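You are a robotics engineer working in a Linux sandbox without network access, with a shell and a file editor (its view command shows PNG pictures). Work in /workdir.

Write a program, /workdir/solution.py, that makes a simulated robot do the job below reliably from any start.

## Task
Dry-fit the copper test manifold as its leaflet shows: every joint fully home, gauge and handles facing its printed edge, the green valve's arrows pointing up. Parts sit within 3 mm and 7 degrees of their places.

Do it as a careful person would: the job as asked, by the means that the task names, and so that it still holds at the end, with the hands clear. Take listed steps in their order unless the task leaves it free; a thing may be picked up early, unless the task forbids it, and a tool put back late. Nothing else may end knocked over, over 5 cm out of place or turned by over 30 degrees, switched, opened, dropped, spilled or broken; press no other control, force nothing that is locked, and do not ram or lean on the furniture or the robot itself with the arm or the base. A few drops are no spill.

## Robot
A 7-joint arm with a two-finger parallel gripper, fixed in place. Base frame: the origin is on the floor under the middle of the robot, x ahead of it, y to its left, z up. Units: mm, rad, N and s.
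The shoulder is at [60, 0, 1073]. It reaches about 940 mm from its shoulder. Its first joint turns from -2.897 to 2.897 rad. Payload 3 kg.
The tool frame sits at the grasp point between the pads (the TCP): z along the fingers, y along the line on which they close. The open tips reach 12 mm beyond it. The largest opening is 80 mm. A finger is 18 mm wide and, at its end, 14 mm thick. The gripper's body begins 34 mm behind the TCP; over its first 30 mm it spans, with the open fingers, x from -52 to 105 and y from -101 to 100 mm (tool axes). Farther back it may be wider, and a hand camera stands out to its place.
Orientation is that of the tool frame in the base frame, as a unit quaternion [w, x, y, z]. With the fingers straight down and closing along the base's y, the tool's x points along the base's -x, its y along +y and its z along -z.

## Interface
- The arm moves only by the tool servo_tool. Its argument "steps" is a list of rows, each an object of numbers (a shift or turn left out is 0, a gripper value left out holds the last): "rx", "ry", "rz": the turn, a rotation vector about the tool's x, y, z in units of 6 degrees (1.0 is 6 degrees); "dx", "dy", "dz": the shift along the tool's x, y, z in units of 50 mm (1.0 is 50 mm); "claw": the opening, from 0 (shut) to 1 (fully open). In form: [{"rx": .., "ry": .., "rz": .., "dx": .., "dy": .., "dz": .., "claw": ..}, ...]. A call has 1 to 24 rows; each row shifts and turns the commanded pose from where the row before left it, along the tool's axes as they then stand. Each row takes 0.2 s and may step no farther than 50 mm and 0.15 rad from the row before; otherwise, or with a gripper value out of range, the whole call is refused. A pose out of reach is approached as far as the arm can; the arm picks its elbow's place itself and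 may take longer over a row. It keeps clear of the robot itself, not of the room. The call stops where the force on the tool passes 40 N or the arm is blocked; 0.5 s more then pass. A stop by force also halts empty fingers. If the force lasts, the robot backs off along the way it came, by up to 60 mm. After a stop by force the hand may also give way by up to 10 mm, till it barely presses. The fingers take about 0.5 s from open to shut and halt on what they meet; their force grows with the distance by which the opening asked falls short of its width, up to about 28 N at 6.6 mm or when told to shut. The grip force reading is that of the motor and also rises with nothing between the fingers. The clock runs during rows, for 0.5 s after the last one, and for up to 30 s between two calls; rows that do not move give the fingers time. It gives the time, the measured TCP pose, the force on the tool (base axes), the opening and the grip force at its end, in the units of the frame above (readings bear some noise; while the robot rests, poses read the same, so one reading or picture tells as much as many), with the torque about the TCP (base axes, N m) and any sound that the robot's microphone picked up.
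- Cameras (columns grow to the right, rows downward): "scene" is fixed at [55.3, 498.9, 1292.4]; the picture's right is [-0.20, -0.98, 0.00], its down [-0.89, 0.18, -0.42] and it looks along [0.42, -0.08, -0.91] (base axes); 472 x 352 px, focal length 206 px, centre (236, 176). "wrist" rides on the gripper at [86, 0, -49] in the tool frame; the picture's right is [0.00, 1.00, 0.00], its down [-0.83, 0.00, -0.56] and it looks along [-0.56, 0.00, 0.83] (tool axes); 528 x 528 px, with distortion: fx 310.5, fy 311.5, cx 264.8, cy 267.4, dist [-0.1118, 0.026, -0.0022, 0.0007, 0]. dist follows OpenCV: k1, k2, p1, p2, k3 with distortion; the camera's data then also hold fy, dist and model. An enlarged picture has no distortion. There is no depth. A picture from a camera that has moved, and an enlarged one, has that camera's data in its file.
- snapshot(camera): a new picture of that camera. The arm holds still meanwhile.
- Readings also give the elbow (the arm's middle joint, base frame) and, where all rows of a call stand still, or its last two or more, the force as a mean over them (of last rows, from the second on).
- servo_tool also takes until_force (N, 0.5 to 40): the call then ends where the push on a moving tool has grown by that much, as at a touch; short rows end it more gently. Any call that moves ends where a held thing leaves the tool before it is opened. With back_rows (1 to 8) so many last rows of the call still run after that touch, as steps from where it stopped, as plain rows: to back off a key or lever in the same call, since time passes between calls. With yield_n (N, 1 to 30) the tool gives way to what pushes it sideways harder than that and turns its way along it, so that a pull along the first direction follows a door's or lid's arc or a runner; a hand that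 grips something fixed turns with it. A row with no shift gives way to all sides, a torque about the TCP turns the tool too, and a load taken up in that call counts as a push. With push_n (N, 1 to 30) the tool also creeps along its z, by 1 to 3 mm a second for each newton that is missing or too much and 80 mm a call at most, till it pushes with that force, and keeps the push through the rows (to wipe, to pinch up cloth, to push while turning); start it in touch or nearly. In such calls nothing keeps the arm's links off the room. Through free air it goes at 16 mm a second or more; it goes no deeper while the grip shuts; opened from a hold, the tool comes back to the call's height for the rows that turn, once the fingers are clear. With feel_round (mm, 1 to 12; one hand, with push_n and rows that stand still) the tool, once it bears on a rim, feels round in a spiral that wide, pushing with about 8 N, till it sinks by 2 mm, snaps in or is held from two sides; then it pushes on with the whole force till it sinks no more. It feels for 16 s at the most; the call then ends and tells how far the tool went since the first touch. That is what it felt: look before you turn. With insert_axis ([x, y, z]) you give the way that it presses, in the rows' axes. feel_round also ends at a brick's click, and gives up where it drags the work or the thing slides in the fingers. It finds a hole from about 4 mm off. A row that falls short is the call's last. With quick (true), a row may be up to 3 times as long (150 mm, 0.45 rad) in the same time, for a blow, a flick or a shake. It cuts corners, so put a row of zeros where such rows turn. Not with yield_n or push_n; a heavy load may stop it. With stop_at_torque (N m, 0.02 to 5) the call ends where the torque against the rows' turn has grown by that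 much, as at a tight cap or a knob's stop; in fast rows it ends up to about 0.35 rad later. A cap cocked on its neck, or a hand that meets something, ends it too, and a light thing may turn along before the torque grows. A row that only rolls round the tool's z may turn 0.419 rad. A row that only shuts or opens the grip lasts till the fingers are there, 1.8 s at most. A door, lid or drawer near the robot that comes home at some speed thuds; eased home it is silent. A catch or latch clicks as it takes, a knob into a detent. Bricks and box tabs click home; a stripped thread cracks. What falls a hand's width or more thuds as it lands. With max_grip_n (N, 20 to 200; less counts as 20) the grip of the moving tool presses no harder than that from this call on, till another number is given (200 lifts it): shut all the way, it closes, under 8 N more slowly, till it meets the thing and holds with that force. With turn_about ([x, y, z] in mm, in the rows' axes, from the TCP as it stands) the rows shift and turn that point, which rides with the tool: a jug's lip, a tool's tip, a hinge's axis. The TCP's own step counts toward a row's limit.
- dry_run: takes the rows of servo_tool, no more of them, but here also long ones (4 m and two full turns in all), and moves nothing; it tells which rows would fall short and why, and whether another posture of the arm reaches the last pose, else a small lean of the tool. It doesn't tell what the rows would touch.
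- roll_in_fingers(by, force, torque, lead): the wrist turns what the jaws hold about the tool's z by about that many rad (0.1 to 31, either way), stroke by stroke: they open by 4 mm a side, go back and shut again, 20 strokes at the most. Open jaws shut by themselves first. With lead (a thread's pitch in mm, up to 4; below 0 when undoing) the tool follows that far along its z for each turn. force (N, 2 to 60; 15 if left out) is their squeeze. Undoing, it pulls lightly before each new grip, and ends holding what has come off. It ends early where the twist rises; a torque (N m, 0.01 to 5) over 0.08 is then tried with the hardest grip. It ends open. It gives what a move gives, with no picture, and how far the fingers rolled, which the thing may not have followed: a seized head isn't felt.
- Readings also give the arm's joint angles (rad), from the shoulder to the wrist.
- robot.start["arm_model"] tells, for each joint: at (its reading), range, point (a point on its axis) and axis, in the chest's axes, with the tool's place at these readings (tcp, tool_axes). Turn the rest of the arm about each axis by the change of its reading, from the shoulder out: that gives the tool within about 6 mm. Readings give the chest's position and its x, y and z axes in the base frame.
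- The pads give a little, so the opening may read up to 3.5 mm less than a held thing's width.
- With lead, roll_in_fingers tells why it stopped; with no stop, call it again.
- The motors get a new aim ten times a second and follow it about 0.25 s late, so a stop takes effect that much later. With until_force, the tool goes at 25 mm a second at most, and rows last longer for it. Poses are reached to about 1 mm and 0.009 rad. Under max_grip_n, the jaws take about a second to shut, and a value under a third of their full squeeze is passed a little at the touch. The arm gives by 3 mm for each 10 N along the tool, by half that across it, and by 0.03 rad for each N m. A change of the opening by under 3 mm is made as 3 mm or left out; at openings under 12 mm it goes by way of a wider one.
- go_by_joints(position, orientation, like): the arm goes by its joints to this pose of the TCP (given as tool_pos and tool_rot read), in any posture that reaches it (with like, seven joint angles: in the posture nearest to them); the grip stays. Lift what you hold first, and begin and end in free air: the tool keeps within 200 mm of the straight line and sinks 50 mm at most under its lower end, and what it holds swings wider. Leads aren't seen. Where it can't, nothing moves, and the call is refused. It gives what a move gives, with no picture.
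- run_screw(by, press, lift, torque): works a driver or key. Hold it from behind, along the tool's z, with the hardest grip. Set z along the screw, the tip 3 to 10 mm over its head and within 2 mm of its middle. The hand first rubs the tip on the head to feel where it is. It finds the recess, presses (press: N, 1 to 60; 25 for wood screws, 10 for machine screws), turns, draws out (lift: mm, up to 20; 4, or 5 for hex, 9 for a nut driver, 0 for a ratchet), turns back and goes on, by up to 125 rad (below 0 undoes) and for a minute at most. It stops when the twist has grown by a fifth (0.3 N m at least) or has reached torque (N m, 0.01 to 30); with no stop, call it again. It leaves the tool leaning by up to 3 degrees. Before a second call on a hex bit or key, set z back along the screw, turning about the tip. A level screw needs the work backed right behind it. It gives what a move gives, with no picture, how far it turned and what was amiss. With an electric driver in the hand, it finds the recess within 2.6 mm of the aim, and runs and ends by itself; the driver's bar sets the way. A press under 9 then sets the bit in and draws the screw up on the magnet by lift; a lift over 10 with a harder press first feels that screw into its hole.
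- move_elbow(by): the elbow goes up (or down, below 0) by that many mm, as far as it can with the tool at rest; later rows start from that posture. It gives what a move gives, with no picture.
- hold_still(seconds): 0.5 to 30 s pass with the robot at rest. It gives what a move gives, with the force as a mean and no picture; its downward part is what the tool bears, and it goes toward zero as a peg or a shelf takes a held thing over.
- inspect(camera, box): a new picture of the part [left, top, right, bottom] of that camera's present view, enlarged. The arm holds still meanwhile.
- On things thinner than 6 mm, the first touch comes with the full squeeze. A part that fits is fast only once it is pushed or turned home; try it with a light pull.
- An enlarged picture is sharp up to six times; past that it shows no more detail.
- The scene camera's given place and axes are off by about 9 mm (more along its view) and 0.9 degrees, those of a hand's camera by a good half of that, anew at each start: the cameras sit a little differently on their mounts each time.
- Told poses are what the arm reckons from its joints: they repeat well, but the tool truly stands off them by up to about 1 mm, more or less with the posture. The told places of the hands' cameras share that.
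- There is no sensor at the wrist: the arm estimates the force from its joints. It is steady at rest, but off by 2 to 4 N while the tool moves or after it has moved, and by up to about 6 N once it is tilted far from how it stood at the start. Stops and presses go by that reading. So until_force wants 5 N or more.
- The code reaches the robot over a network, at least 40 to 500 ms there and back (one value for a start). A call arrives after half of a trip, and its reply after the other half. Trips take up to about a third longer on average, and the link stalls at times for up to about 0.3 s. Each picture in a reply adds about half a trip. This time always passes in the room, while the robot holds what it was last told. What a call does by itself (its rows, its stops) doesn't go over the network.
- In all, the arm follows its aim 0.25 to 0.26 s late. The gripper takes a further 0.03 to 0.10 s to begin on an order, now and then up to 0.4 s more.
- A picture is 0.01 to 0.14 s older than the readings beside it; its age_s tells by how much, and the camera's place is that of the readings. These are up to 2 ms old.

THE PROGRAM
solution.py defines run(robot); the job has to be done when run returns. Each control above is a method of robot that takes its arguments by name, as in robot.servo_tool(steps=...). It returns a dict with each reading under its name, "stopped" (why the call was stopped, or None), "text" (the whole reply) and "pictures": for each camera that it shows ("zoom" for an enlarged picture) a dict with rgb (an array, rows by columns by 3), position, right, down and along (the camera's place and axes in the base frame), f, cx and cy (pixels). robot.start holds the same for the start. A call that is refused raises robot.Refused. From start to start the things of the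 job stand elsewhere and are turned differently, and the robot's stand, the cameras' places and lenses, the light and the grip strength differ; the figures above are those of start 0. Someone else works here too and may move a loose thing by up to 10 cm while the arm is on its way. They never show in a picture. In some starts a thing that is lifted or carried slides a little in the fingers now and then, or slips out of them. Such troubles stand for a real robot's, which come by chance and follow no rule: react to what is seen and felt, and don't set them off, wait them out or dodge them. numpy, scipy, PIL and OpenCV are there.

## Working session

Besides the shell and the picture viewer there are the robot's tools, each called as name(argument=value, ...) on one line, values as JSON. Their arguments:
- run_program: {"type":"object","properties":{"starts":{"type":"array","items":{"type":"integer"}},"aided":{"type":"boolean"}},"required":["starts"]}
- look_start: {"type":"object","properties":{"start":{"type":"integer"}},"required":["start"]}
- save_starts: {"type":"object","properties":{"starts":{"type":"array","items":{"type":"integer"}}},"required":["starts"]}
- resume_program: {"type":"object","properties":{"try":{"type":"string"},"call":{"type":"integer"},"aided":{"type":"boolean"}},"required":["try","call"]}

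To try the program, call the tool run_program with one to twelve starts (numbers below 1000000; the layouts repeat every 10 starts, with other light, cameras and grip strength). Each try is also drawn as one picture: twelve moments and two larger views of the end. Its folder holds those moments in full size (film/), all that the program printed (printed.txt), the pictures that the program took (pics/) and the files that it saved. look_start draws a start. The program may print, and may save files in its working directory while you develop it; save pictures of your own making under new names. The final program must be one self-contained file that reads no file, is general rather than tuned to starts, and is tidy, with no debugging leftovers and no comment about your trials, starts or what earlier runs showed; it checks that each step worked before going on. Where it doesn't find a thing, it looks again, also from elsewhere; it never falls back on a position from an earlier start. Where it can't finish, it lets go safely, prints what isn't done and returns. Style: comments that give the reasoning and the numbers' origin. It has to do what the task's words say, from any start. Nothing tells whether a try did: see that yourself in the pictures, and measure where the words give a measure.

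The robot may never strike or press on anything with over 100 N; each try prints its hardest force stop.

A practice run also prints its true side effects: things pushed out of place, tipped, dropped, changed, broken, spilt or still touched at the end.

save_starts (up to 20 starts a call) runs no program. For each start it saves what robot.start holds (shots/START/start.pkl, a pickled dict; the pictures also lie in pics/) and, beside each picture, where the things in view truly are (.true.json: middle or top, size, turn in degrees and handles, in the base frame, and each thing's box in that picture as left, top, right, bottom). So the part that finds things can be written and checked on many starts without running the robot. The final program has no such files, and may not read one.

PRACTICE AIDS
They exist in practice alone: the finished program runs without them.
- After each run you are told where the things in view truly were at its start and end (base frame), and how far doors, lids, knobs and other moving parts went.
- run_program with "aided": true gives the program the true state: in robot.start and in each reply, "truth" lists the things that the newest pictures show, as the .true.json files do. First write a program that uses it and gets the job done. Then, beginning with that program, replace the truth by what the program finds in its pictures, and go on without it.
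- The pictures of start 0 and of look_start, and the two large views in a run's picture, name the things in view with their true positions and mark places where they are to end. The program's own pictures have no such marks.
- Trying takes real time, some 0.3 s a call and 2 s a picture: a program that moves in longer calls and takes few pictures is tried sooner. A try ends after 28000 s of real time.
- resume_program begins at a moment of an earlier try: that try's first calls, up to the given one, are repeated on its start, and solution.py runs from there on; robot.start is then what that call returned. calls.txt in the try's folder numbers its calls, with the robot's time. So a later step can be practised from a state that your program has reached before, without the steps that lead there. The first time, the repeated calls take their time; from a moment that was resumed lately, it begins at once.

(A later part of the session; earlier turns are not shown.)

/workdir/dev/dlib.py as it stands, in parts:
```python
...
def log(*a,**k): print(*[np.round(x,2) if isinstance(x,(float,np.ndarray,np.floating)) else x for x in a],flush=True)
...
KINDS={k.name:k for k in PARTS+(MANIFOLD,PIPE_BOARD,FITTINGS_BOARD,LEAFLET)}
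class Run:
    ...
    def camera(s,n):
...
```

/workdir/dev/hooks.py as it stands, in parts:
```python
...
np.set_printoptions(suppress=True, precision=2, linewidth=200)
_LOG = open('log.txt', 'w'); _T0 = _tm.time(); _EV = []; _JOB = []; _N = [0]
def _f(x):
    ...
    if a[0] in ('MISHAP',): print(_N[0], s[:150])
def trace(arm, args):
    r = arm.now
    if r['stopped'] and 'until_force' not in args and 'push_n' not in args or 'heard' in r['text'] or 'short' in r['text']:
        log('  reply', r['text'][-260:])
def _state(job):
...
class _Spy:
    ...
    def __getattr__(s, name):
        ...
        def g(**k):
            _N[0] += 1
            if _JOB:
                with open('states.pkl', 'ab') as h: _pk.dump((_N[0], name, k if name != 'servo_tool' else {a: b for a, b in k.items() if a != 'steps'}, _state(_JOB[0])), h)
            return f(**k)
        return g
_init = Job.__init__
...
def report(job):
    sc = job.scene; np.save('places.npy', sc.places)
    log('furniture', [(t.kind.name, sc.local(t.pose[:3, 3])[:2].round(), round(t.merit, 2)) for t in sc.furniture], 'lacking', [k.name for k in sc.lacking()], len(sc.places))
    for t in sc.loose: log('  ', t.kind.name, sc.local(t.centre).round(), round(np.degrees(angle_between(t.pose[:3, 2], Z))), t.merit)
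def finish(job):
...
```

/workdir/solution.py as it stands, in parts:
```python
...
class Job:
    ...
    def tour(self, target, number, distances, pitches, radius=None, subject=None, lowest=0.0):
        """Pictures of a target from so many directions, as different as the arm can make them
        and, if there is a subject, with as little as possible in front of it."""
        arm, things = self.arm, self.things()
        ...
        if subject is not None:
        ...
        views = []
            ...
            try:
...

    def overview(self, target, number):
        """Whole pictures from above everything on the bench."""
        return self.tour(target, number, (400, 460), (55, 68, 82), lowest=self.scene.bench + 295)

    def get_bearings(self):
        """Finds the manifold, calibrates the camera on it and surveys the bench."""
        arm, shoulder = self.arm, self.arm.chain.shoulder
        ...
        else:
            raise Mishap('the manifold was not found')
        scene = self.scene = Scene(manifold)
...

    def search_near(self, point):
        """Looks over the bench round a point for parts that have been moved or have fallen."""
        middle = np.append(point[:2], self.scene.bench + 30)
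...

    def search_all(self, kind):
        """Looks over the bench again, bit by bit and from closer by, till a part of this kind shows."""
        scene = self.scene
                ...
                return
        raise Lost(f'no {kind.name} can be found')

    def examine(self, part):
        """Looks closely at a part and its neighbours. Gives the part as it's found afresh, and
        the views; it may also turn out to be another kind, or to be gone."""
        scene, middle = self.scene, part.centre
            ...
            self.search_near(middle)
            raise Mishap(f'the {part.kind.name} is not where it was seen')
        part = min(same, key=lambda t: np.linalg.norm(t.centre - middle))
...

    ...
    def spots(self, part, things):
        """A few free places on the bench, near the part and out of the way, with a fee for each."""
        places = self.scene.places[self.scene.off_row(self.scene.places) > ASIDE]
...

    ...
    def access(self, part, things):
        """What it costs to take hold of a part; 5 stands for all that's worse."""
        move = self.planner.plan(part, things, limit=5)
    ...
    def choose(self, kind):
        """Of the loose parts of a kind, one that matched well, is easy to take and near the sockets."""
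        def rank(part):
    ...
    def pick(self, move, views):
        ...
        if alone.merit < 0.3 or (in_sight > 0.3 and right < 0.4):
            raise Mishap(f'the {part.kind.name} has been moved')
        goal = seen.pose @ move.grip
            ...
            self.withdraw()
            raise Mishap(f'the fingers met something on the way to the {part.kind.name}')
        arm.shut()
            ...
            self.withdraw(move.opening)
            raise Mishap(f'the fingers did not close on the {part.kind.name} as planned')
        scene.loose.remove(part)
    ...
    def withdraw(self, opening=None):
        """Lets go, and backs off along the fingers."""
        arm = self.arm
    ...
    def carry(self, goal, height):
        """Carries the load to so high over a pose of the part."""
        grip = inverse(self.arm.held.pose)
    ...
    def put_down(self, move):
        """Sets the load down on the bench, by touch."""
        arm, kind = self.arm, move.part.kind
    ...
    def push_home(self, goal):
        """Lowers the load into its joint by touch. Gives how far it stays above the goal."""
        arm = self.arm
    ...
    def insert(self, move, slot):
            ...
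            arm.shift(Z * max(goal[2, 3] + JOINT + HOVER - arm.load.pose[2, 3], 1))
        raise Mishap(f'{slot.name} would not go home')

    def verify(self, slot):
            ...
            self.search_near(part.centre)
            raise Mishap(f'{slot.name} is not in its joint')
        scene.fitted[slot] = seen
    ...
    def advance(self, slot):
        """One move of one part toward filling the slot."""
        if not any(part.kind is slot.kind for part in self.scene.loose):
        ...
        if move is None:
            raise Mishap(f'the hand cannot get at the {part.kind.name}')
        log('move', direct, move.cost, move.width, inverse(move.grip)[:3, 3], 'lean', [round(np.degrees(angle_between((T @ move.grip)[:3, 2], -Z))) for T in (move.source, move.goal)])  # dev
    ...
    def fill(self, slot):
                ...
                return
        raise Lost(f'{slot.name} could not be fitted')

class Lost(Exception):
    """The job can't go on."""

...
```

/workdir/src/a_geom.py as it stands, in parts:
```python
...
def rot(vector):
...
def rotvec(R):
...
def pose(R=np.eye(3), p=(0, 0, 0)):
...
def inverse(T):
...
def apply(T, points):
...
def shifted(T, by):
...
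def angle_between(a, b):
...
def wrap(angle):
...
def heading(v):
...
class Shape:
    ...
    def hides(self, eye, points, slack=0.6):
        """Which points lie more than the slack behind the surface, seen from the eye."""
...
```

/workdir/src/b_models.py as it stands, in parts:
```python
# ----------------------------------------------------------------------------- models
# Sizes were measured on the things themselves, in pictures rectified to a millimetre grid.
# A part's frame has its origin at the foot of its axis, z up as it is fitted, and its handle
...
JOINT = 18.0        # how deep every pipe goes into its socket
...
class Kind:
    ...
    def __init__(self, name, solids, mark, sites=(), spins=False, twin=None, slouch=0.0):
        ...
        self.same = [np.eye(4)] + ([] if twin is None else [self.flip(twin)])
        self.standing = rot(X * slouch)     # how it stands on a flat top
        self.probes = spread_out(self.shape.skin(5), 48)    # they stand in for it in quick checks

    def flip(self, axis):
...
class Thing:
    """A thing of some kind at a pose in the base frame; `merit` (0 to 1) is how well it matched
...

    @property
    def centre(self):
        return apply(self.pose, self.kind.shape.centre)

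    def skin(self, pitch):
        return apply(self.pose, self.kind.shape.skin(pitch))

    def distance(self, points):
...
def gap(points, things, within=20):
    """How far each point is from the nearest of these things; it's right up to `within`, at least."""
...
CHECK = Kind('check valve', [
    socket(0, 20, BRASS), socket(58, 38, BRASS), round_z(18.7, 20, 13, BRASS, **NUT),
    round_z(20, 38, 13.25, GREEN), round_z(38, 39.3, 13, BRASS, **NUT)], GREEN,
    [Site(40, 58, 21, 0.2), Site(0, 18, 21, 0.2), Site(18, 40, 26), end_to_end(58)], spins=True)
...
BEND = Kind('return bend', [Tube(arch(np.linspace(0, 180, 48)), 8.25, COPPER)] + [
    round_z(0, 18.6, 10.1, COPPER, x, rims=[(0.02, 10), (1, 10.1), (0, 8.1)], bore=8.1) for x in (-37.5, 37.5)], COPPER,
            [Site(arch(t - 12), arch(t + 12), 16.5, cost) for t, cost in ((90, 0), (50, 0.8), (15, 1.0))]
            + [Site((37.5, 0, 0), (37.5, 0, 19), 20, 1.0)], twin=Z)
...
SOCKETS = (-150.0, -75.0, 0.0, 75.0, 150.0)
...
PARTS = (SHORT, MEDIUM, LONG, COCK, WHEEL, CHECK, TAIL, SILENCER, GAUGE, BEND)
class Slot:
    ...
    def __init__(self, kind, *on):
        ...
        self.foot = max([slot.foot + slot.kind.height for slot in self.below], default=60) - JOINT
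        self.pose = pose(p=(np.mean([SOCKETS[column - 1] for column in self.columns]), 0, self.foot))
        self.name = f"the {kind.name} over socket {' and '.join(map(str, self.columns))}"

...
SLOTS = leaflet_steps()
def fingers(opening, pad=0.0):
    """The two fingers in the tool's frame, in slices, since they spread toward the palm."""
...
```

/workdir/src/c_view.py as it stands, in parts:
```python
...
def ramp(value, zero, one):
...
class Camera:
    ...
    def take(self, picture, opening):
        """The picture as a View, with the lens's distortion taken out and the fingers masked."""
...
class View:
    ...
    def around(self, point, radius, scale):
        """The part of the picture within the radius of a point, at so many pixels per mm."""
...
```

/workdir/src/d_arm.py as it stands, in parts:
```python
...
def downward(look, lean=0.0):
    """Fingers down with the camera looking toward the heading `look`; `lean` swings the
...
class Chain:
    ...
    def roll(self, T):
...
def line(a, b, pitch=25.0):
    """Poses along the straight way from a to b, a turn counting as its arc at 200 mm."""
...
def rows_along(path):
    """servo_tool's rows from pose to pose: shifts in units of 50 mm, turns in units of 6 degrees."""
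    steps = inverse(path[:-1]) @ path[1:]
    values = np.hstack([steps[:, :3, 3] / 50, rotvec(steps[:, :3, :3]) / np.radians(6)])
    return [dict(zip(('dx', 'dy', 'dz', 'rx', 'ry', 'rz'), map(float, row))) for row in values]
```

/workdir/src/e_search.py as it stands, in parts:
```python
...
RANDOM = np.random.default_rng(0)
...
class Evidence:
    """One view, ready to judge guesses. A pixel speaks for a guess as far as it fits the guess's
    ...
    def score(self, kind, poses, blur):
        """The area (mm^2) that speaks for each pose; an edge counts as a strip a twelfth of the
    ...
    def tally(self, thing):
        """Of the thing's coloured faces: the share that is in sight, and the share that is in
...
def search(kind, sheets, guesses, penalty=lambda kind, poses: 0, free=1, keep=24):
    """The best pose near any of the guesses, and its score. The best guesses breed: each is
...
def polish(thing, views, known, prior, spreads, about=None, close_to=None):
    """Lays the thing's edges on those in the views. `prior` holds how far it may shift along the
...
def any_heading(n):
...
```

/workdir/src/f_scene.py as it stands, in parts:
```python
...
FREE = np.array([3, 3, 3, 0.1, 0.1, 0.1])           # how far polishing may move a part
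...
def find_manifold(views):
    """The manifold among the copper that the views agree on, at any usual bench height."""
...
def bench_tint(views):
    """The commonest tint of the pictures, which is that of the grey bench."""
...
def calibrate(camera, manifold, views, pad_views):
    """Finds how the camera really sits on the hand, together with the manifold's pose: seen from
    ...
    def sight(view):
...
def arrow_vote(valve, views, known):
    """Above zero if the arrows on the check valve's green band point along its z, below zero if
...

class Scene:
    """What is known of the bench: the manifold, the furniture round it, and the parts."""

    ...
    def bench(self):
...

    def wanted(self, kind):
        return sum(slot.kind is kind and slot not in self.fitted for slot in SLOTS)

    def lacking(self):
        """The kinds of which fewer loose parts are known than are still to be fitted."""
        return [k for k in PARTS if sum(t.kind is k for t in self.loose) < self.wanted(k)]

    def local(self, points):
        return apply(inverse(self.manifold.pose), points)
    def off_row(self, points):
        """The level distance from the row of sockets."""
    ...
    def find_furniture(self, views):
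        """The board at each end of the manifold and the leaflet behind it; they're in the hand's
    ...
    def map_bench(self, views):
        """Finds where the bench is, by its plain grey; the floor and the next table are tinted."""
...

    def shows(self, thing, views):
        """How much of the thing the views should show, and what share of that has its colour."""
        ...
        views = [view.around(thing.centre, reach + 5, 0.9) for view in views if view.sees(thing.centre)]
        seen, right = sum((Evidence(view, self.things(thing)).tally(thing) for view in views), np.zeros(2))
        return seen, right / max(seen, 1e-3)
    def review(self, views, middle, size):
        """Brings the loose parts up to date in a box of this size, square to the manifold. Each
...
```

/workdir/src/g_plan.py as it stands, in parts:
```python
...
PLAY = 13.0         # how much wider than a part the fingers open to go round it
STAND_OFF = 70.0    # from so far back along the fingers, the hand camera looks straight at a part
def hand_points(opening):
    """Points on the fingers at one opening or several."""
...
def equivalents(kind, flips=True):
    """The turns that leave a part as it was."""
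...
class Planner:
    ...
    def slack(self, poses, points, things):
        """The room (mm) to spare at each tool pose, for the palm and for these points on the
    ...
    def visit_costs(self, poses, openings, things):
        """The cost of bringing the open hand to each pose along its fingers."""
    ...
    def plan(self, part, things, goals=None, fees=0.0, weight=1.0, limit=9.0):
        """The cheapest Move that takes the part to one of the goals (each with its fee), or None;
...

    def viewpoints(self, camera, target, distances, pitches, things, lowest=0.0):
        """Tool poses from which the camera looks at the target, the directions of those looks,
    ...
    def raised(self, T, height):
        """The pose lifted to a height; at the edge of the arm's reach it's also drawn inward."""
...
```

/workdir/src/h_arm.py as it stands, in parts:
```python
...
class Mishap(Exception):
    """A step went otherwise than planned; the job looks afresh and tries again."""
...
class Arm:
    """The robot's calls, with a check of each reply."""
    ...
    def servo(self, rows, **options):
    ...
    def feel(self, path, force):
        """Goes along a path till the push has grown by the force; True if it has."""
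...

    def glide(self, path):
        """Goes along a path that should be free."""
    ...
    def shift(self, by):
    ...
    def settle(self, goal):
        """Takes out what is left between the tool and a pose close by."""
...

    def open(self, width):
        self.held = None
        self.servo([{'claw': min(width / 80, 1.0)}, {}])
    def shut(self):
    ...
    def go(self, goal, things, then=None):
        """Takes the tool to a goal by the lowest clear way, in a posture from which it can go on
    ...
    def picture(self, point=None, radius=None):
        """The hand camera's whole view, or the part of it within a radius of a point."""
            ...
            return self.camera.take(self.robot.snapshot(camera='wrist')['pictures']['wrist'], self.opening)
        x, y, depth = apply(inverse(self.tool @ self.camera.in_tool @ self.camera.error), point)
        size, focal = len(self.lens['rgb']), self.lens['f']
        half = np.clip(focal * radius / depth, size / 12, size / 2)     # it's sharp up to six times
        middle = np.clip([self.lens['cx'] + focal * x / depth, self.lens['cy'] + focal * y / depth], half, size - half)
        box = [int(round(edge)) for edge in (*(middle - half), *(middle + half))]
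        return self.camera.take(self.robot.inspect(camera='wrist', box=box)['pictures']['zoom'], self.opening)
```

```bash
cd /workdir; python - <<'EOF'
def edit(path,pairs):
    s=open(path).read()
    for a,b in pairs:
        assert s.count(a)==1,(path,a,s.count(a))
        s=s.replace(a,b)
    open(path,'w').write(s)
edit('src/d_arm.py',[('''    """servo_tool's rows from pose to pose: shifts in units of 50 mm, turns in units of 6 degrees."""
''','''    """servo_tool's rows from pose to pose: shifts in units of 50 mm, turns in units of 6 degrees.
    Steps are split so that none passes a row's limit of 0.15 rad."""
    path = np.concatenate([path[:1]] + [line(a, b, 29)[1:] for a, b in zip(path, path[1:])])
''')])
edit('src/g_plan.py',[('''    def viewpoints(self''','''    def place(self, held, opening, things, goals, fees):
        """The goal that is cheapest for a part already in the hand, or None."""
        tools = goals @ inverse(held.pose)
        costs = fees + angle_between(tools[:, :3, 2], -Z) ** 2
        costs += self.visit_costs(tools, np.full(len(tools), opening), things)
        return goals[costs.argmin()] if np.isfinite(costs.min()) else None

    def viewpoints(self'''),
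])
edit('src/h_arm.py',[('''    def glide(self, path):''','''    def land(self, goal, force, pitch, early):
        """Goes to a pose by touch; True if it got to within `early` of it. The force reading jumps
        by a few newtons as the arm starts, so a stop before that has to come twice to count."""
        for _ in range(2):
            self.feel(line(self.tool, goal, pitch), force)
            if np.linalg.norm((self.tool - goal)[:3, 3]) < early:
                return True
            log('  early', (self.tool - goal)[:3, 3], self.now['force'], self.now['stopped'])  # dev
        return False

    def glide(self, path):'''),
('''    def open(self, width):
        self.held = None''','''    def open(self, width):
        self.held = None'''),
('''    @property
    def load(self):''','''    @property
    def loose_opening(self):
        """The opening that frees what the fingers are shut on."""
        return min(self.opening + PLAY, 80)

    @property
    def load(self):'''),
])
EOF
cat > src/i_job.py <<'EOF'


# ----------------------------------------------------------------------------- the job

HOVER = 13.0        # a part waits so far over its joint; the camera then still sees the rim below it
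ASIDE = 130.0       # a part put down keeps so far from the sockets, out of the hand's way there
SURE = 0.5          # a find that matches worse may be a tool or a picture, and isn't touched
# A fitted part is put right from half of the 3 mm and 7 degrees that are allowed.
TOO_HIGH, TOO_TURNED = 1.5, np.radians(3.5)


class Lost(Exception):
    """The job can't go on."""


class Job:
    def __init__(self, robot):
        self.arm = Arm(robot)
        self.planner, self.scene = self.arm.planner, None
        self.sound = set()      # the slots whose parts were right when last looked at

    def things(self, *without):
        return self.scene.things(*without) if self.scene else []

    # ---- looking

    def tour(self, target, number, distances, pitches, radius=None, subject=None, lowest=0.0):
        """Pictures of a target from so many directions, as different as the arm can make them
        and, if there is a subject, with as little as possible in front of it."""
        arm, things = self.arm, self.things()
        poses, looks, costs = self.planner.viewpoints(arm.camera, target, distances, pitches, things, lowest)
        costs += 0.3 * RANDOM.random(len(costs))    # so that looking again isn't looking the same way
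        if subject is not None:
            probes = apply(subject.pose, subject.kind.probes[:16])
            near = [t for t in self.things(subject) if t.distance(target) < 200]
            for i, eye in enumerate(apply(poses, arm.camera.in_tool[None, :3, 3])[:, 0]):
                hidden = [t.kind.shape.hides(apply(inverse(t.pose), eye), apply(inverse(t.pose), probes), 3) for t in near]
                costs[i] += 2.5 * np.any(hidden, 0).mean()
        views = []
        while len(views) < number and np.isfinite(costs).any():
            swing = np.abs(arm.chain.roll(poses) - arm.chain.roll(arm.tool))
            best = np.argmin(costs + 0.12 * swing)
            try:
                arm.go(poses[best], things)
            except Mishap as mishap:
                log('view', mishap)  # dev
                costs[best] = np.inf
                continue
            views.append(arm.picture(None if radius is None else target, radius))
            costs += 3 * ramp(angle_between(looks, looks[best]), 1.1, 0)
        return views

    def overview(self, target, number):
        """Whole pictures from above everything on the bench."""
        return self.tour(target, number, (400, 460), (55, 68, 82), lowest=self.scene.bench + 295)

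    def get_bearings(self):
        """Finds the manifold, calibrates the camera on it and surveys the bench."""
        arm, shoulder = self.arm, self.arm.chain.shoulder
        arm.shift(Z * max(arm.ceiling - 30 - arm.tool[2, 3], 1))
        pads = []
        for opening, box in ((24, [165, 320, 365, 520]), (80, [90, 178, 440, 528])):
            arm.open(opening)
            pads.append(arm.camera.take(arm.robot.inspect(camera='wrist', box=box)['pictures']['zoom'], arm.opening))
        views, manifold = [], None
        for azimuths in ((60, 22, -16), (-55, 3, 41, 100), (-95, 140)):
            for azimuth in np.radians(azimuths):
                place = shoulder + rot(Z * azimuth) @ (430, 0, 10)
                arm.go(pose(downward(azimuth, -0.15), place), [])
                views.append(arm.picture())
            arm.camera.cast = arm.camera.cast + bench_tint(views)
            manifold = find_manifold(views)
            if manifold:
                break
        else:
            raise Lost('the manifold was not found')
        scene = self.scene = Scene(manifold)
        self.planner.bench = scene.bench
        for x in (400, 190, -30, -240, -440):
            views += self.overview(apply(manifold.pose, (x, -30, 30)), 3)
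        arm.camera.cast = arm.camera.cast + bench_tint(views)
        scene.manifold = calibrate(arm.camera, manifold, views, pads)
        self.planner.bench, arm.ceiling = scene.bench, scene.bench + 340
        scene.find_furniture(views)
        scene.review(views, apply(scene.manifold.pose, (-40, -40, 55)), (1100, 560, 100))
        scene.map_bench(views)
        report(self)  # dev

    def search_near(self, point):
        """Looks over the bench round a point for parts that have been moved or have fallen."""
        middle = np.append(point[:2], self.scene.bench + 30)
        found = self.scene.review(self.overview(middle, 4), middle + 40 * Z, (520, 520, 130))
        log('search_near', [(t.kind.name, self.scene.local(t.centre).round(), round(t.merit, 2)) for t in found])  # dev

    def search_all(self, kind):
        """Looks over the bench again, bit by bit and from closer by, till a part of this kind shows."""
        scene = self.scene
        scene.loose = [part for part in scene.loose if part.merit > SURE]
        for x, y in [(x, 20) for x in (-100, 130, -330, 350, -530)] + [(x, -170) for x in (-420, -140, 140, 400)] + [(560, 0)]:
            middle = apply(scene.manifold.pose, (x, y, 35))
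            views = self.tour(middle, 4, (300, 380), (45, 65, 85))
            found = scene.review(views, middle + 70 * Z, (360, 420, 200))
            log('search_all', x, y, [(t.kind.name, self.scene.local(t.centre).round(), round(t.merit, 2)) for t in found])  # dev
            if any(part.kind is kind and part.merit > SURE for part in found):
                return
        raise Lost(f'no {kind.name} can be found')

    def examine(self, part):
        """Looks closely at a part and its neighbours. Gives the part as it's found afresh, and
        the views; it may also turn out to be another kind, or to be gone."""
        scene, middle = self.scene, part.centre
        views = self.tour(middle, 2, (240, 320), (38, 52, 70), 70 + part.kind.shape.reach, part)
        scene.loose.remove(part)
        found = scene.review(views, middle, (150, 150, 70 + 2 * part.kind.shape.reach))
        log('examine', part.kind.name, scene.local(middle).round(), [(t.kind.name, scene.local(t.centre).round(), round(t.merit, 2), t.note, tr(t)) for t in found])  # dev
        same = [t for t in found if t.kind is part.kind and t.merit > SURE]
        if not same:
            self.search_near(middle)
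            raise Mishap(f'the {part.kind.name} is not where it was seen')
        part = min(same, key=lambda t: np.linalg.norm(t.centre - middle))
        if part.kind is CHECK and arrow_vote(part, views, self.things(part)) < 0:
            part.pose = part.pose @ CHECK.flip(X)
        return part, views

    # ---- choosing

    def slot_pose(self, slot):
        return self.scene.manifold.pose @ slot.pose

    def spots(self, part, things):
        """A few free places on the bench, near the part and out of the way, with a fee for each."""
        places = self.scene.places[self.scene.off_row(self.scene.places) > ASIDE]
        free = np.minimum(gap(places + 18 * Z, things, 100), 100)
        radius = np.linalg.norm((places - self.arm.chain.shoulder)[:, :2], axis=1)
        fees = (100 - free) / 40 + np.linalg.norm(places - part.centre, axis=1) / 500 + np.abs(radius - 560) / 400
        fees[free < part.kind.shape.reach + 8] = np.inf
        chosen = []
        while len(chosen) < 5 and np.isfinite(fees).any():
            chosen.append((places[fees.argmin()], fees.min()))
            fees[np.linalg.norm(places - chosen[-1][0], axis=1) < 90] = np.inf
        return chosen

    def resting_places(self, part, things, rests):
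        """Poses in which the part rests on a free spot, turned like one of the rests, and their fees."""
        spots, shape, goals, fees = self.spots(part, things), part.kind.shape, [], []
        for rest in rests:
            foot = np.append((rest @ shape.centre)[:2], (shape.skin(3) @ rest[2]).min())
            for turn in rot(np.outer(np.arange(12) * np.pi / 6, Z)):
                goals += [pose(turn @ rest, place - turn @ foot) for place, _ in spots]
                fees += [fee - spots[0][1] for _, fee in spots]
        if not goals:
            raise Lost('there is no free spot on the bench')
        return np.array(goals), np.array(fees)

    def plan_aside(self, part, things, rests):
        return self.planner.plan(part, things, *self.resting_places(part, things, rests), weight=0.5)

    def plan_move(self, part, slot, things):
        """The Move that takes the part into the slot, if it's the right kind and one grip serves
        both ends at ease; else one that puts it where it can be gripped better, standing if it can
        be. Gives the Move (None if there is none) and whether it goes into the slot."""
        kind, direct = part.kind, None
        if kind is slot.kind:
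            direct = self.planner.plan(part, things, self.slot_pose(slot) @ equivalents(kind, flips=kind is BEND))
        if direct and direct.cost < 4:
            return direct, True
        aside = self.plan_aside(part, things, [kind.standing])
        if direct and (aside is None or direct.cost < aside.cost + 2):
            return direct, True
        return aside or self.plan_aside(part, things, kind.lying), False

    def access(self, part, things):
        """What it costs to take hold of a part; 5 stands for all that's worse."""
        move = self.planner.plan(part, things, limit=5)
        return move.cost if move else 5

    def choose(self, kind):
        """Of the loose parts of a kind, one that matched well, is easy to take and near the sockets."""
        def rank(part):
            return min(self.scene.off_row(part.centre) / 70, 3) + 30 * max(0.65 - part.merit, 0)

        parts = sorted((part for part in self.scene.loose if part.kind is kind), key=rank)
        best, least = parts[0], np.inf
        for part in parts if len(parts) > 1 else []:
            if rank(part) < least and (cost := rank(part) + self.access(part, self.things(part))) < least:
                best, least = part, cost
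        return best

    def in_the_way(self, slot, chosen):
        """A part that lies where the slot is, or that the hand would no longer get at with ease
        once the slot is filled."""
        ghost = Thing(slot.kind, self.slot_pose(slot))
        for part in self.scene.loose:
            away = gap(part.skin(6), [ghost], 120).min()
            if part is chosen or part.merit < SURE or away > 120:
                continue
            later = self.access(part, self.things(part, chosen) + [ghost])
            if away < 4 or (later > 1.8 and later > self.access(part, self.things(part)) + 1):
                return part

    def blocker(self, part, slot):
        """The loose part that most likely keeps the hand from this one or from the slot."""
        ends = np.array([part.centre, self.slot_pose(slot)[:3, 3]])
        near = sorted((t for t in self.scene.loose if t is not part and t.merit > SURE and t.distance(ends).min() < 130),
                      key=lambda t: t.distance(ends).min())
        free = [t for t in near[:4] if self.access(t, self.things(t)) < 5]
        if not free:
            raise Mishap(f'the hand cannot get at the {part.kind.name}')
        return next((t for t in free if self.plan_move(part, slot, self.things(part, t))[0]), free[0])

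    # ---- handling

    def grasp(self, move, views):
        """Closes the fingers on the part, after a last look from just before it."""
        arm, scene, part = self.arm, self.scene, move.part
        goal = move.source @ move.grip
        arm.go(goal @ pose(p=-STAND_OFF * Z), self.things(), then=goal)
        view = arm.picture(part.centre, part.kind.shape.reach + 15)
        seen = polish(Thing(part.kind, move.source), views + [view], self.things(part), FREE, (1.5, 0.7))
        in_sight, right = scene.shows(part, [view])
        alone = polish(seen, [view], self.things(part), FREE / 10, (0.7,))
        log('pick', (seen.centre - part.centre), seen.merit, alone.merit, in_sight, right, tr(seen))  # dev
        if in_sight > 0.3 and (alone.merit < 0.35 or right < 0.4):
            raise Mishap(f'the {part.kind.name} has been moved')
        goal = seen.pose @ move.grip
        arm.open(move.opening)
        arm.settle(goal @ pose(p=-32 * Z))
        if not arm.land(goal, 8, 5, early=3):
            self.withdraw()
            raise Mishap(f'the fingers met something on the way to the {part.kind.name}')
        arm.shut()
        log('grip', arm.opening, move.width, (inverse(goal) @ arm.tool)[:3, 3])  # dev
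        # The pads give, so the opening reads up to 3.5 mm less; a hexagon may be held by its flats.
        if not -5.5 < arm.opening - move.width < 2.5:
            arm.open(max(move.opening, arm.loose_opening))
            self.withdraw()
            raise Mishap(f'the fingers did not close on the {part.kind.name} as planned')
        scene.forget(part)
        arm.held = Thing(part.kind, inverse(arm.tool) @ seen.pose)
        arm.held.pose[1, 3] = inverse(move.grip)[1, 3]      # the pads have centred it

    def withdraw(self):
        """Lets go, and backs off along the fingers."""
        arm = self.arm
        if arm.held:
            arm.open(arm.loose_opening)
        arm.glide(line(arm.tool, arm.tool @ pose(p=-STAND_OFF * Z), 12))
        arm.open(80)

    def check_load(self, *more):
        """Measures how the part sits in the hand, in a picture that also shows these points."""
        arm = self.arm
        load = arm.load
        points = np.vstack([apply(load.pose, load.kind.probes), arm.tool[:3, 3], *more])
        view = arm.picture_of(points, 12)
        arm.held = in_hand(arm.held, view)
        log('   ', tr(arm.load))  # dev
        return view

    def carry(self, goal, height):
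        """Carries the load to so high over a pose of the part."""
        grip = inverse(self.arm.held.pose)
        self.arm.go(shifted(goal, Z * height) @ grip, self.things(), then=goal @ grip)

    def put_down(self, goal):
        """Sets the load down on the bench, by touch."""
        arm = self.arm
        self.carry(goal, 35)
        self.check_load()
        tool = goal @ inverse(arm.held.pose)
        if self.planner.slack(tool[None], hand_points(arm.loose_opening), self.things())[0] < -1.5:
            # It has slid in the fingers, so it goes down as it hangs.
            tool = shifted(arm.tool, Z * (self.scene.bench - arm.load.skin(3)[:, 2].min()))
        arm.settle(shifted(tool, Z * (10 if arm.held.merit > SURE else 30)))
        arm.land(shifted(tool, -Z * 12), 5, 1.5, early=14.5)
        log('put', (arm.tool - tool)[:3, 3])  # dev
        self.scene.loose.append(arm.load)
        self.withdraw()

    def unload(self):
        """Gets the hand free after a mishap: the load goes down standing, or else as it hangs."""
        arm, things = self.arm, self.things()
        for rest in (arm.held.kind.standing, arm.load.pose[:3, :3]):
            goal = self.planner.place(arm.held, arm.loose_opening, things, *self.resting_places(arm.load, things, [rest]))
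            if goal is not None:
                return self.put_down(goal)
        raise Mishap(f'the {arm.held.kind.name} cannot be put down')

    def joint_pose(self, slot, goal, view):
        """The goal moved onto the joint as the view shows it; a stack may lean a little."""
        if not slot.below:
            plate = polish(self.scene.manifold, [view], [self.arm.load], [1, 1, 1e-3, 1e-5, 1e-5, 1e-5], (1.5, 0.7),
                           close_to=goal[:3, 3])
            return shifted(goal, (plate.pose - self.scene.manifold.pose)[:3, 3])
        mouths = []
        for below in slot.below:
            part = self.scene.fitted[below]
            seen = polish(part, [view], self.things(part) + [self.arm.load], [1.5, 1.5, 1e-3, 0.005, 0.005, 0.02], (2, 1, 0.5))
            mouths.append(apply(seen.pose, Z * (part.kind.height - JOINT / 2)))
            log('joint', (seen.centre - part.centre)[:2], seen.merit, self.scene.local(mouths[-1])[:2])  # dev
        turn = np.eye(3)
        if len(mouths) == 2:
            turn = rot(Z * wrap(heading(mouths[1] - mouths[0]) - heading(self.scene.manifold.pose[:3, 0])))
        return pose(turn @ goal[:3, :3], np.append(np.mean(mouths, 0)[:2], goal[2, 3]))

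    def line_up(self, slot, nominal):
        """Holds the load just over its joint, by sight. Gives the pose in which it's home."""
        arm = self.arm
        for _ in range(3):
            view = self.check_load(apply(nominal, [(x, 0, 0) for x in slot.joints]))
            if arm.held.merit < 0.4:
                raise Mishap(f'the {slot.kind.name} has turned in the fingers')
            goal = self.joint_pose(slot, nominal, view)
            tool = goal @ inverse(arm.held.pose)
            if self.planner.slack(tool[None], hand_points(arm.loose_opening), self.things())[0] < -2.5:
                raise Mishap(f'the {slot.kind.name} has slid too far in the fingers')
            hover = shifted(tool, Z * (JOINT + HOVER))
            off = np.abs(hover - arm.tool)[:3].dot([30, 30, 30, 1]).max()
            arm.settle(hover)
            if off < 5:
                break
        return goal

    def push_home(self, goal):
        """Lowers the load into its joint by touch. Gives how far it stays above the goal."""
        arm = self.arm

        def proud():
            return arm.load.pose[2, 3] - goal[2, 3]

        arm.feel(line(arm.tool, shifted(arm.tool, -Z * (proud() + 3)), 2), 7)
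        log('touch', proud(), arm.now['force'])  # dev
        if proud() > JOINT - 6:
            arm.servo([{}, {}], push_n=12, feel_round=5, insert_axis=(-Z @ arm.tool[:3, :3]).tolist())
            log('round', proud(), (arm.load.pose - goal)[:2, 3], arm.now['stopped'])  # dev
        if 0.8 < proud() < JOINT - 4:
            arm.feel(line(arm.tool, shifted(arm.tool, -Z * (proud() + 7)), 1), 16)
            log('push', proud(), arm.now['force'], (arm.load.pose - goal)[:2, 3])  # dev
        return proud()

    def insert(self, slot, nominal):
        """Carries the load over its joint, lines it up and pushes it home."""
        arm = self.arm
        self.carry(nominal, JOINT + HOVER + 15)
        for _ in range(3):
            goal = self.line_up(slot, nominal)
            arm.shift(-Z * (HOVER - 4))
            # Half way in, it's safe to let go; whether it's fully home is then seen from the side.
            if self.push_home(goal) < JOINT / 2:
                self.scene.fitted[slot] = Thing(slot.kind, goal)
                return self.withdraw()
            arm.shift(Z * max(goal[2, 3] + JOINT + HOVER - arm.load.pose[2, 3], 1))
        raise Mishap(f'{slot.name} would not go home')

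    # ---- checking

    def measure(self, slot):
        """Looks at a fitted part from the side, where its height shows. Gives how far it stands
        above its place, how far it's turned, and the views."""
        scene, part = self.scene, self.scene.fitted[slot]
        views = self.tour(part.centre, 2, (230, 320), (25, 40), part.kind.shape.reach + 25, part)
        seen = on_joint(part, views, self.things(part))
        _, right = scene.shows(seen, views, instead_of=part)
        fault = inverse(self.slot_pose(slot)) @ seen.pose
        turn = 0.0 if part.kind.spins or part.kind is BEND else heading(fault[:3, 0])
        log('verify', slot.name, fault[:3, 3], np.degrees(fault[:2, 2]), np.degrees(turn), seen.merit, right, tr(seen), tr(Thing(seen.kind, self.slot_pose(slot))))  # dev
        if seen.merit < 0.4 or right < 0.4:
            scene.forget(part)
            self.search_near(part.centre)
            raise Mishap(f'{slot.name} is not in its joint')
        scene.fitted[slot] = seen
        if part.kind is CHECK and arrow_vote(seen, views, self.things(seen)) < 0:
            scene.forget(seen)
            scene.loose.append(seen)
            raise Mishap("the check valve's arrows point down")
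        return fault[2, 3], turn, views

    def reseat(self, slot, high, turn, views):
        """Takes hold of a fitted part where it is, turns it back and pushes it down."""
        arm, part = self.arm, self.scene.fitted[slot]
        move = self.planner.plan(part, self.things(part))
        if move is None:
            raise Mishap(f'the hand cannot get at {slot.name}')
        self.grasp(move, views)
        try:
            axis = pose(p=part.centre * Z + part.pose[:3, 3] * (X + Y))
            turns = pose(rot(np.outer(np.linspace(0, -turn, int(abs(turn) / 0.03) + 2), Z)))
            path = axis @ turns @ inverse(axis) @ arm.tool
            free = np.logical_and.accumulate(self.planner.slack(path, hand_points(arm.loose_opening), self.things()) > -1)
            if free.sum() > 1:
                arm.feel(path[free], 12)
            arm.feel(line(arm.tool, shifted(arm.tool, -Z * (high + 7)), 1), 20 if high > TOO_HIGH else 7)
        finally:
            self.scene.fitted[slot] = arm.load
            self.withdraw()

    def make_sure(self, slot):
        """Checks a fitted part and puts it right. True if it didn't have to be touched."""
        self.sound.discard(slot)
        for attempt in range(4):
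            high, turn, views = self.measure(slot)
            if high < TOO_HIGH and abs(turn) < TOO_TURNED:
                self.sound.add(slot)
                return attempt == 0
            self.reseat(slot, high, turn, views)
        raise Mishap(f'{slot.name} stays out of place')

    # ---- the steps

    def advance(self, slot):
        """One move of one part toward filling the slot."""
        if not any(part.kind is slot.kind and part.merit > SURE for part in self.scene.loose):
            self.search_all(slot.kind)
        part = self.choose(slot.kind)
        part, views = self.examine(self.in_the_way(slot, part) or part)
        move, direct = self.plan_move(part, slot, self.things(part))
        if move is None:
            part, views = self.examine(self.blocker(part, slot))
            move, direct = self.plan_move(part, slot, self.things(part))
        if move is None:
            raise Mishap(f'the hand cannot get at the {part.kind.name}')
        log('move', direct, move.cost, move.width, inverse(move.grip)[:3, 3].round(), 'lean', [round(np.degrees(angle_between((T @ move.grip)[:3, 2], -Z))) for T in (move.source, move.goal)])  # dev
        self.grasp(move, views)
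        self.arm.shift(Z * (JOINT + 10))    # straight up, since it may stand in a cup or on a peg
        if direct:
            self.insert(slot, move.goal)
        else:
            self.put_down(move.goal)

    def fill(self, slot):
        """Works at a slot till its part is in and checked. True if nothing had to be touched."""
        arm, untouched = self.arm, True
        for _ in range(16):
            try:
                if arm.held:
                    self.unload()
                if slot in self.scene.fitted:
                    return self.make_sure(slot) and untouched
                self.advance(slot)
            except Dropped as mishap:
                log('MISHAP', mishap)  # dev
                where = arm.load.centre
                arm.open(80)
                self.search_near(where)
            except Mishap as mishap:
                log('MISHAP', mishap)  # dev
            untouched = False
        raise Lost(f'{slot.name} could not be fitted')

    def build(self):
        for slot in SLOTS:
            log('=====', slot.name, self.arm.now['t'])  # dev
            self.fill(slot)
        # Later work may have turned a handle or lifted a joint. The top parts' heights tell of all
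        # the joints below them.
        telling = [s for s in SLOTS if not s.kind.spins or all(s not in other.below for other in SLOTS)]
        for _ in range(3):
            log('===== inspection', self.arm.now['t'])  # dev
            if all([self.fill(slot) for slot in SLOTS if slot in telling or slot not in self.scene.fitted]):
                return

    def stand_clear(self):
        """Leaves the hand empty, high over the bench."""
        arm = self.arm
        if arm.held:
            try:
                self.unload()
            except (Mishap, Lost):
                # Straight down, till something bears the load.
                arm.feel(line(arm.tool, shifted(arm.tool, Z * (self.scene.bench - arm.tool[2, 3])), 2), 6)
                self.withdraw()
        arm.go(self.planner.raised(arm.tool, arm.ceiling), self.things())


def run(robot):
    job = Job(robot)
    for step in (lambda: (job.get_bearings(), job.build()), job.stand_clear):
        try:
            step()
        except (Mishap, Lost) as trouble:
            print(f'Stopped, since {trouble}.')
    undone = [slot.name for slot in SLOTS if slot not in job.sound]
    print('Not done: ' + ', '.join(undone) + '.' if undone else 'The manifold is dry-fitted and checked.')
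    finish(job)  # dev
EOF
python - <<'EOF'
def edit(path,pairs):
    s=open(path).read()
    for a,b in pairs:
        assert s.count(a)==1,(path,a,s.count(a))
        s=s.replace(a,b)
    open(path,'w').write(s)
edit('/workdir/src/b_models.py',[
("""        self.standing = rot(X * slouch)     # how it stands on a flat top
""","""        self.standing = rot(X * slouch)     # how it stands on a flat top
        self.lying = rot(X * np.pi / 2) @ rot(np.outer((0, 2, 1, 3)[:4 if spins else 2], Z) * np.pi / 2)
"""),
("""        self.pose = pose(p=(np.mean([SOCKETS[column - 1] for column in self.columns]), 0, self.foot))
""","""        along = np.array([SOCKETS[column - 1] for column in self.columns])
        self.pose, self.joints = pose(p=(along.mean(), 0, self.foot)), along - along.mean()
""")])
edit('/workdir/src/h_arm.py',[
('''        x, y, depth = apply(inverse(self.tool @ self.camera.in_tool @ self.camera.error), point)
        size, focal = len(self.lens['rgb']), self.lens['f']
        half = np.clip(focal * radius / depth, size / 12, size / 2)     # it's sharp up to six times
        middle = np.clip([self.lens['cx'] + focal * x / depth, self.lens['cy'] + focal * y / depth], half, size - half)
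''','''        return self.picture_of(point[None], radius)

    def picture_of(self, points, margin):
        """An enlarged picture that shows these points, with a margin (mm) round each."""
        local = apply(inverse(self.tool @ self.camera.in_tool @ self.camera.error), points)
        size, scale = len(self.lens['rgb']), self.lens['f'] / np.maximum(local[:, 2:], 40)
        low, high = (np.clip((self.lens['cx'], self.lens['cy']) + edge((local[:, :2] + side * margin) * scale, 0), 0, size)
                     for edge, side in ((np.min, -1), (np.max, 1)))
        half = max((high - low).max() / 2, size / 12)     # it's sharp up to six times
        middle = np.clip((low + high) / 2, half, size - half)
''')])
edit('/workdir/src/f_scene.py',[
('''    def wanted(self, kind):''','''    def forget(self, part):
        self.loose = [thing for thing in self.loose if thing is not part]
        self.fitted = {slot: thing for slot, thing in self.fitted.items() if thing is not part}

    def wanted(self, kind):'''),
('''    def lacking(self):
        """The kinds of which fewer loose parts are known than are still to be fitted."""
        return [k for k in PARTS if sum(t.kind is k for t in self.loose) < self.wanted(k)]

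''',''),
("def shows(self, thing, views):","def shows(self, thing, views, instead_of=None):"),
("Evidence(view, self.things(thing)).tally(thing)","Evidence(view, self.things(thing, instead_of)).tally(thing)"),
('''class Scene:
''','''def in_hand(held, view):
    """How a part really sits in the hand (a pose in the tool's frame). The pads hold it square to
    themselves, but it may have slid down between them, or swivelled."""
    tool, down = view.tool, -view.tool[2, :3] * (X + Z)
    options = []
    for slide in (0, 3, 6, 10, 15):
        for swivel in (0, 0.12, -0.12, 0.3, -0.3):
            start = Thing(held.kind, tool @ pose(rot(Y * swivel), slide * down) @ held.pose)
            found = polish(start, [view], [], [1.2, 0.4, 1.5, 0.02, 0.04, 0.03], (2, 1, 0.5), tool)
            change = inverse(tool) @ found.pose @ inverse(held.pose)
            options.append((found.merit - 0.004 * np.linalg.norm(change[:3, 3]) - 0.2 * np.linalg.norm(rotvec(change[:3, :3])), found, change))
    _, best, change = max(options, key=lambda option: option[0])
    log('load', change[:3, 3], np.degrees(rotvec(change[:3, :3])), options[0][1].merit, best.merit)  # dev
    return Thing(held.kind, inverse(tool) @ best.pose, best.merit)


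def on_joint(part, views, known):
    """How a fitted part really sits: it may stand high in its joint, or be turned any way."""
    kind = part.kind
    sheets = [Evidence(view.around(part.centre, kind.shape.reach * 1.6 + 10, 1.2), known) for view in views]
    turns = np.eye(3) if kind is BEND else any_heading(500)
    guesses = pose(turns @ part.pose[:3, :3], part.pose[:3, 3] + np.outer(RANDOM.uniform(-8, JOINT, 500), Z))
    found, _ = search(kind, sheets, guesses, free=[0.5, 0.5, 1, 0.2, 0.2, 1])
    options = [polish(Thing(kind, T), views, known, [2, 2, 3, 0.03, 0.03, 0.1], (2, 1.2, 0.6)) for T in (part.pose, found)]
    scores = [np.mean([sheet.score(kind, option.pose[None], 0.8) for sheet in sheets]) * option.merit for option in options]
    log('   options', scores, [o.merit for o in options])  # dev
    return options[int(scores[1] > 1.05 * scores[0])]


class Scene:
''')])
edit('/workdir/dev/hooks.py',[
("            return f(**k)\n","""            r = f(**k)
            if 'truth' in r and name in ('inspect', 'snapshot'):
                _TR[0] = r['truth']
                with open('truth.pkl', 'ab') as h: _pk.dump((_N[0], r['truth']), h)
            return r
"""),
("_JOB = [];","_JOB = []; _TR = [None];"),
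(", 'lacking', [k.name for k in sc.lacking()]",""),
("def trace(","""_NAMES = {'short copper riser':'short riser','medium copper riser':'medium riser','long copper riser':'long riser','blue ball cock':'ball cock','air silencer':'silencer','manifold gauge':'gauge'}
def tr(thing):
    T = _TR[0]
    if not T: return ''
    T = T['things'] if isinstance(T, dict) else T
    c = [t for t in T if _NAMES.get(t['name'], t['name']) == thing.kind.name]
    if not c: return 'T:none'
    t = min(c, key=lambda t: np.linalg.norm(thing.centre - t['centre']))
    d = np.array(t['centre']) - thing.centre
    return 'T:%s yaw %s tilt %d/%d' % (d.round(1), '-' if thing.kind.spins else round(float(np.degrees(wrap(np.radians(t['yaw']) - heading(thing.pose[:3, 0])))), 1), t['tilt'], round(np.degrees(angle_between(thing.pose[:3, 2], Z))))
def trace("""),
("r['text'][-260:]","r['stopped'], r['text'].split(']]')[-1][-200:].strip()"),
])
EOF
echo "def tr(t): return ''" >> dev/dlib.py
cat > dev/v.py <<'EOF'
from dlib import *
for name in ('010_start13','010_start14'):
  r=Run(name)
  for n in sorted(r.states):
    st=r.states[n]
    if r.calls[n][0]=='inspect' and st['held'] and not any(r.calls[k][0]=='inspect' and r.states[k]['held'] for k in range(n-8,n) if k in r.calls):
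        t=time.time(); print(n,st['held'][0],end=' '); in_hand(Thing(KINDS[st['held'][0]],st['held'][1]),r.view(n)); 
  print(time.time()-t)
EOF
cd dev; export OMP_NUM_THREADS=1 OPENBLAS_NUM_THREADS=1; time python v.py
```

```text
63 short riser load [ 0.7   0.02 -0.3 ] [ 0.09 -1.25  0.05] 0.72 0.77
94 short riser load [-1.02  0.02  1.04] [-0.16 -0.15  0.  ] 0.92 0.97
124 medium riser load [-0.15 -0.12  4.17] [ 0.27 -0.5   0.04] 0.79 0.96
184 silencer load [-0.46 -0.04  0.  ] [ 0.04  5.79 -0.01] 0.94 0.98
208 medium riser load [ 1.28 -0.17  0.06] [ 0.76 -0.7   0.76] 0.82 0.89
238 return bend load [0.39 0.1  0.64] [-0.32 -0.39  0.43] 0.93 0.94
258 long riser load [-1.19 -0.3   1.6 ] [0.01 0.53 0.06] 0.98 0.98
289 ball cock load [-0.34 -0.11 -0.89] [ 0.07  0.67 -0.84] 0.86 0.86
0.44924139976501465
59 short riser load [ 0.32  0.01 -0.6 ] [ 0.01 -1.26 -0.  ] 0.94 0.98
87 short riser load [ 0.66  0.06 -1.03] [-0.52 -1.64 -0.07] 0.9 0.93
119 medium riser load [-0.22  0.15 -0.11] [ 0.67 -1.09  0.05] 0.95 0.96
149 medium riser load [-0.39 -0.02  0.23] [ 0.29 -1.17 -0.26] 0.96 0.96
180 long riser load [-1.31 -0.23  1.45] [ 0.2  -0.02  0.01] 0.98 0.98
223 ball cock load [-0.3  -0.09 -1.19] [ 0.26 -0.31  0.12] 0.58 0.58
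251 ball cock load [ 0.54  0.04 -0.97] [ 0.44 -0.12  0.9 ] 0.77 0.77
282 wheel valve load [-3.34  0.19  0.01] [ 1.57 14.16 -0.51] 0.59 0.85
313 wheel valve load [-1.3  -0.11 -0.06] [-0.02 -2.21 -0.21] 0.72 0.72
343 check valve load [-0.27 -0.01 -0.72] [0.25 0.22 0.11] 0.99 0.99
369 short riser load [ 0.44 -0.01 -0.42] [-0.18 -1.38 -0.02] 0.94 0.97
397 short riser load [-1.22 -0.07  0.48] [ 0.17 -0.49  0.01] 0.96 0.98
427 hose tail load [-0.45  0.14 -0.32] [-0.8 -0.2  0. ] 0.95 0.95
457 short riser load [ 0.32  0.11 -0.59] [ 0.03 -1.64  0.  ] 0.92 0.97
488 silencer load [-0.01 -0.04  0.14] [0.25 0.04 0.23] 0.94 0.94
0.29633116722106934
real	0m10.082s
user	0m9.916s
sys	0m0.409s
```

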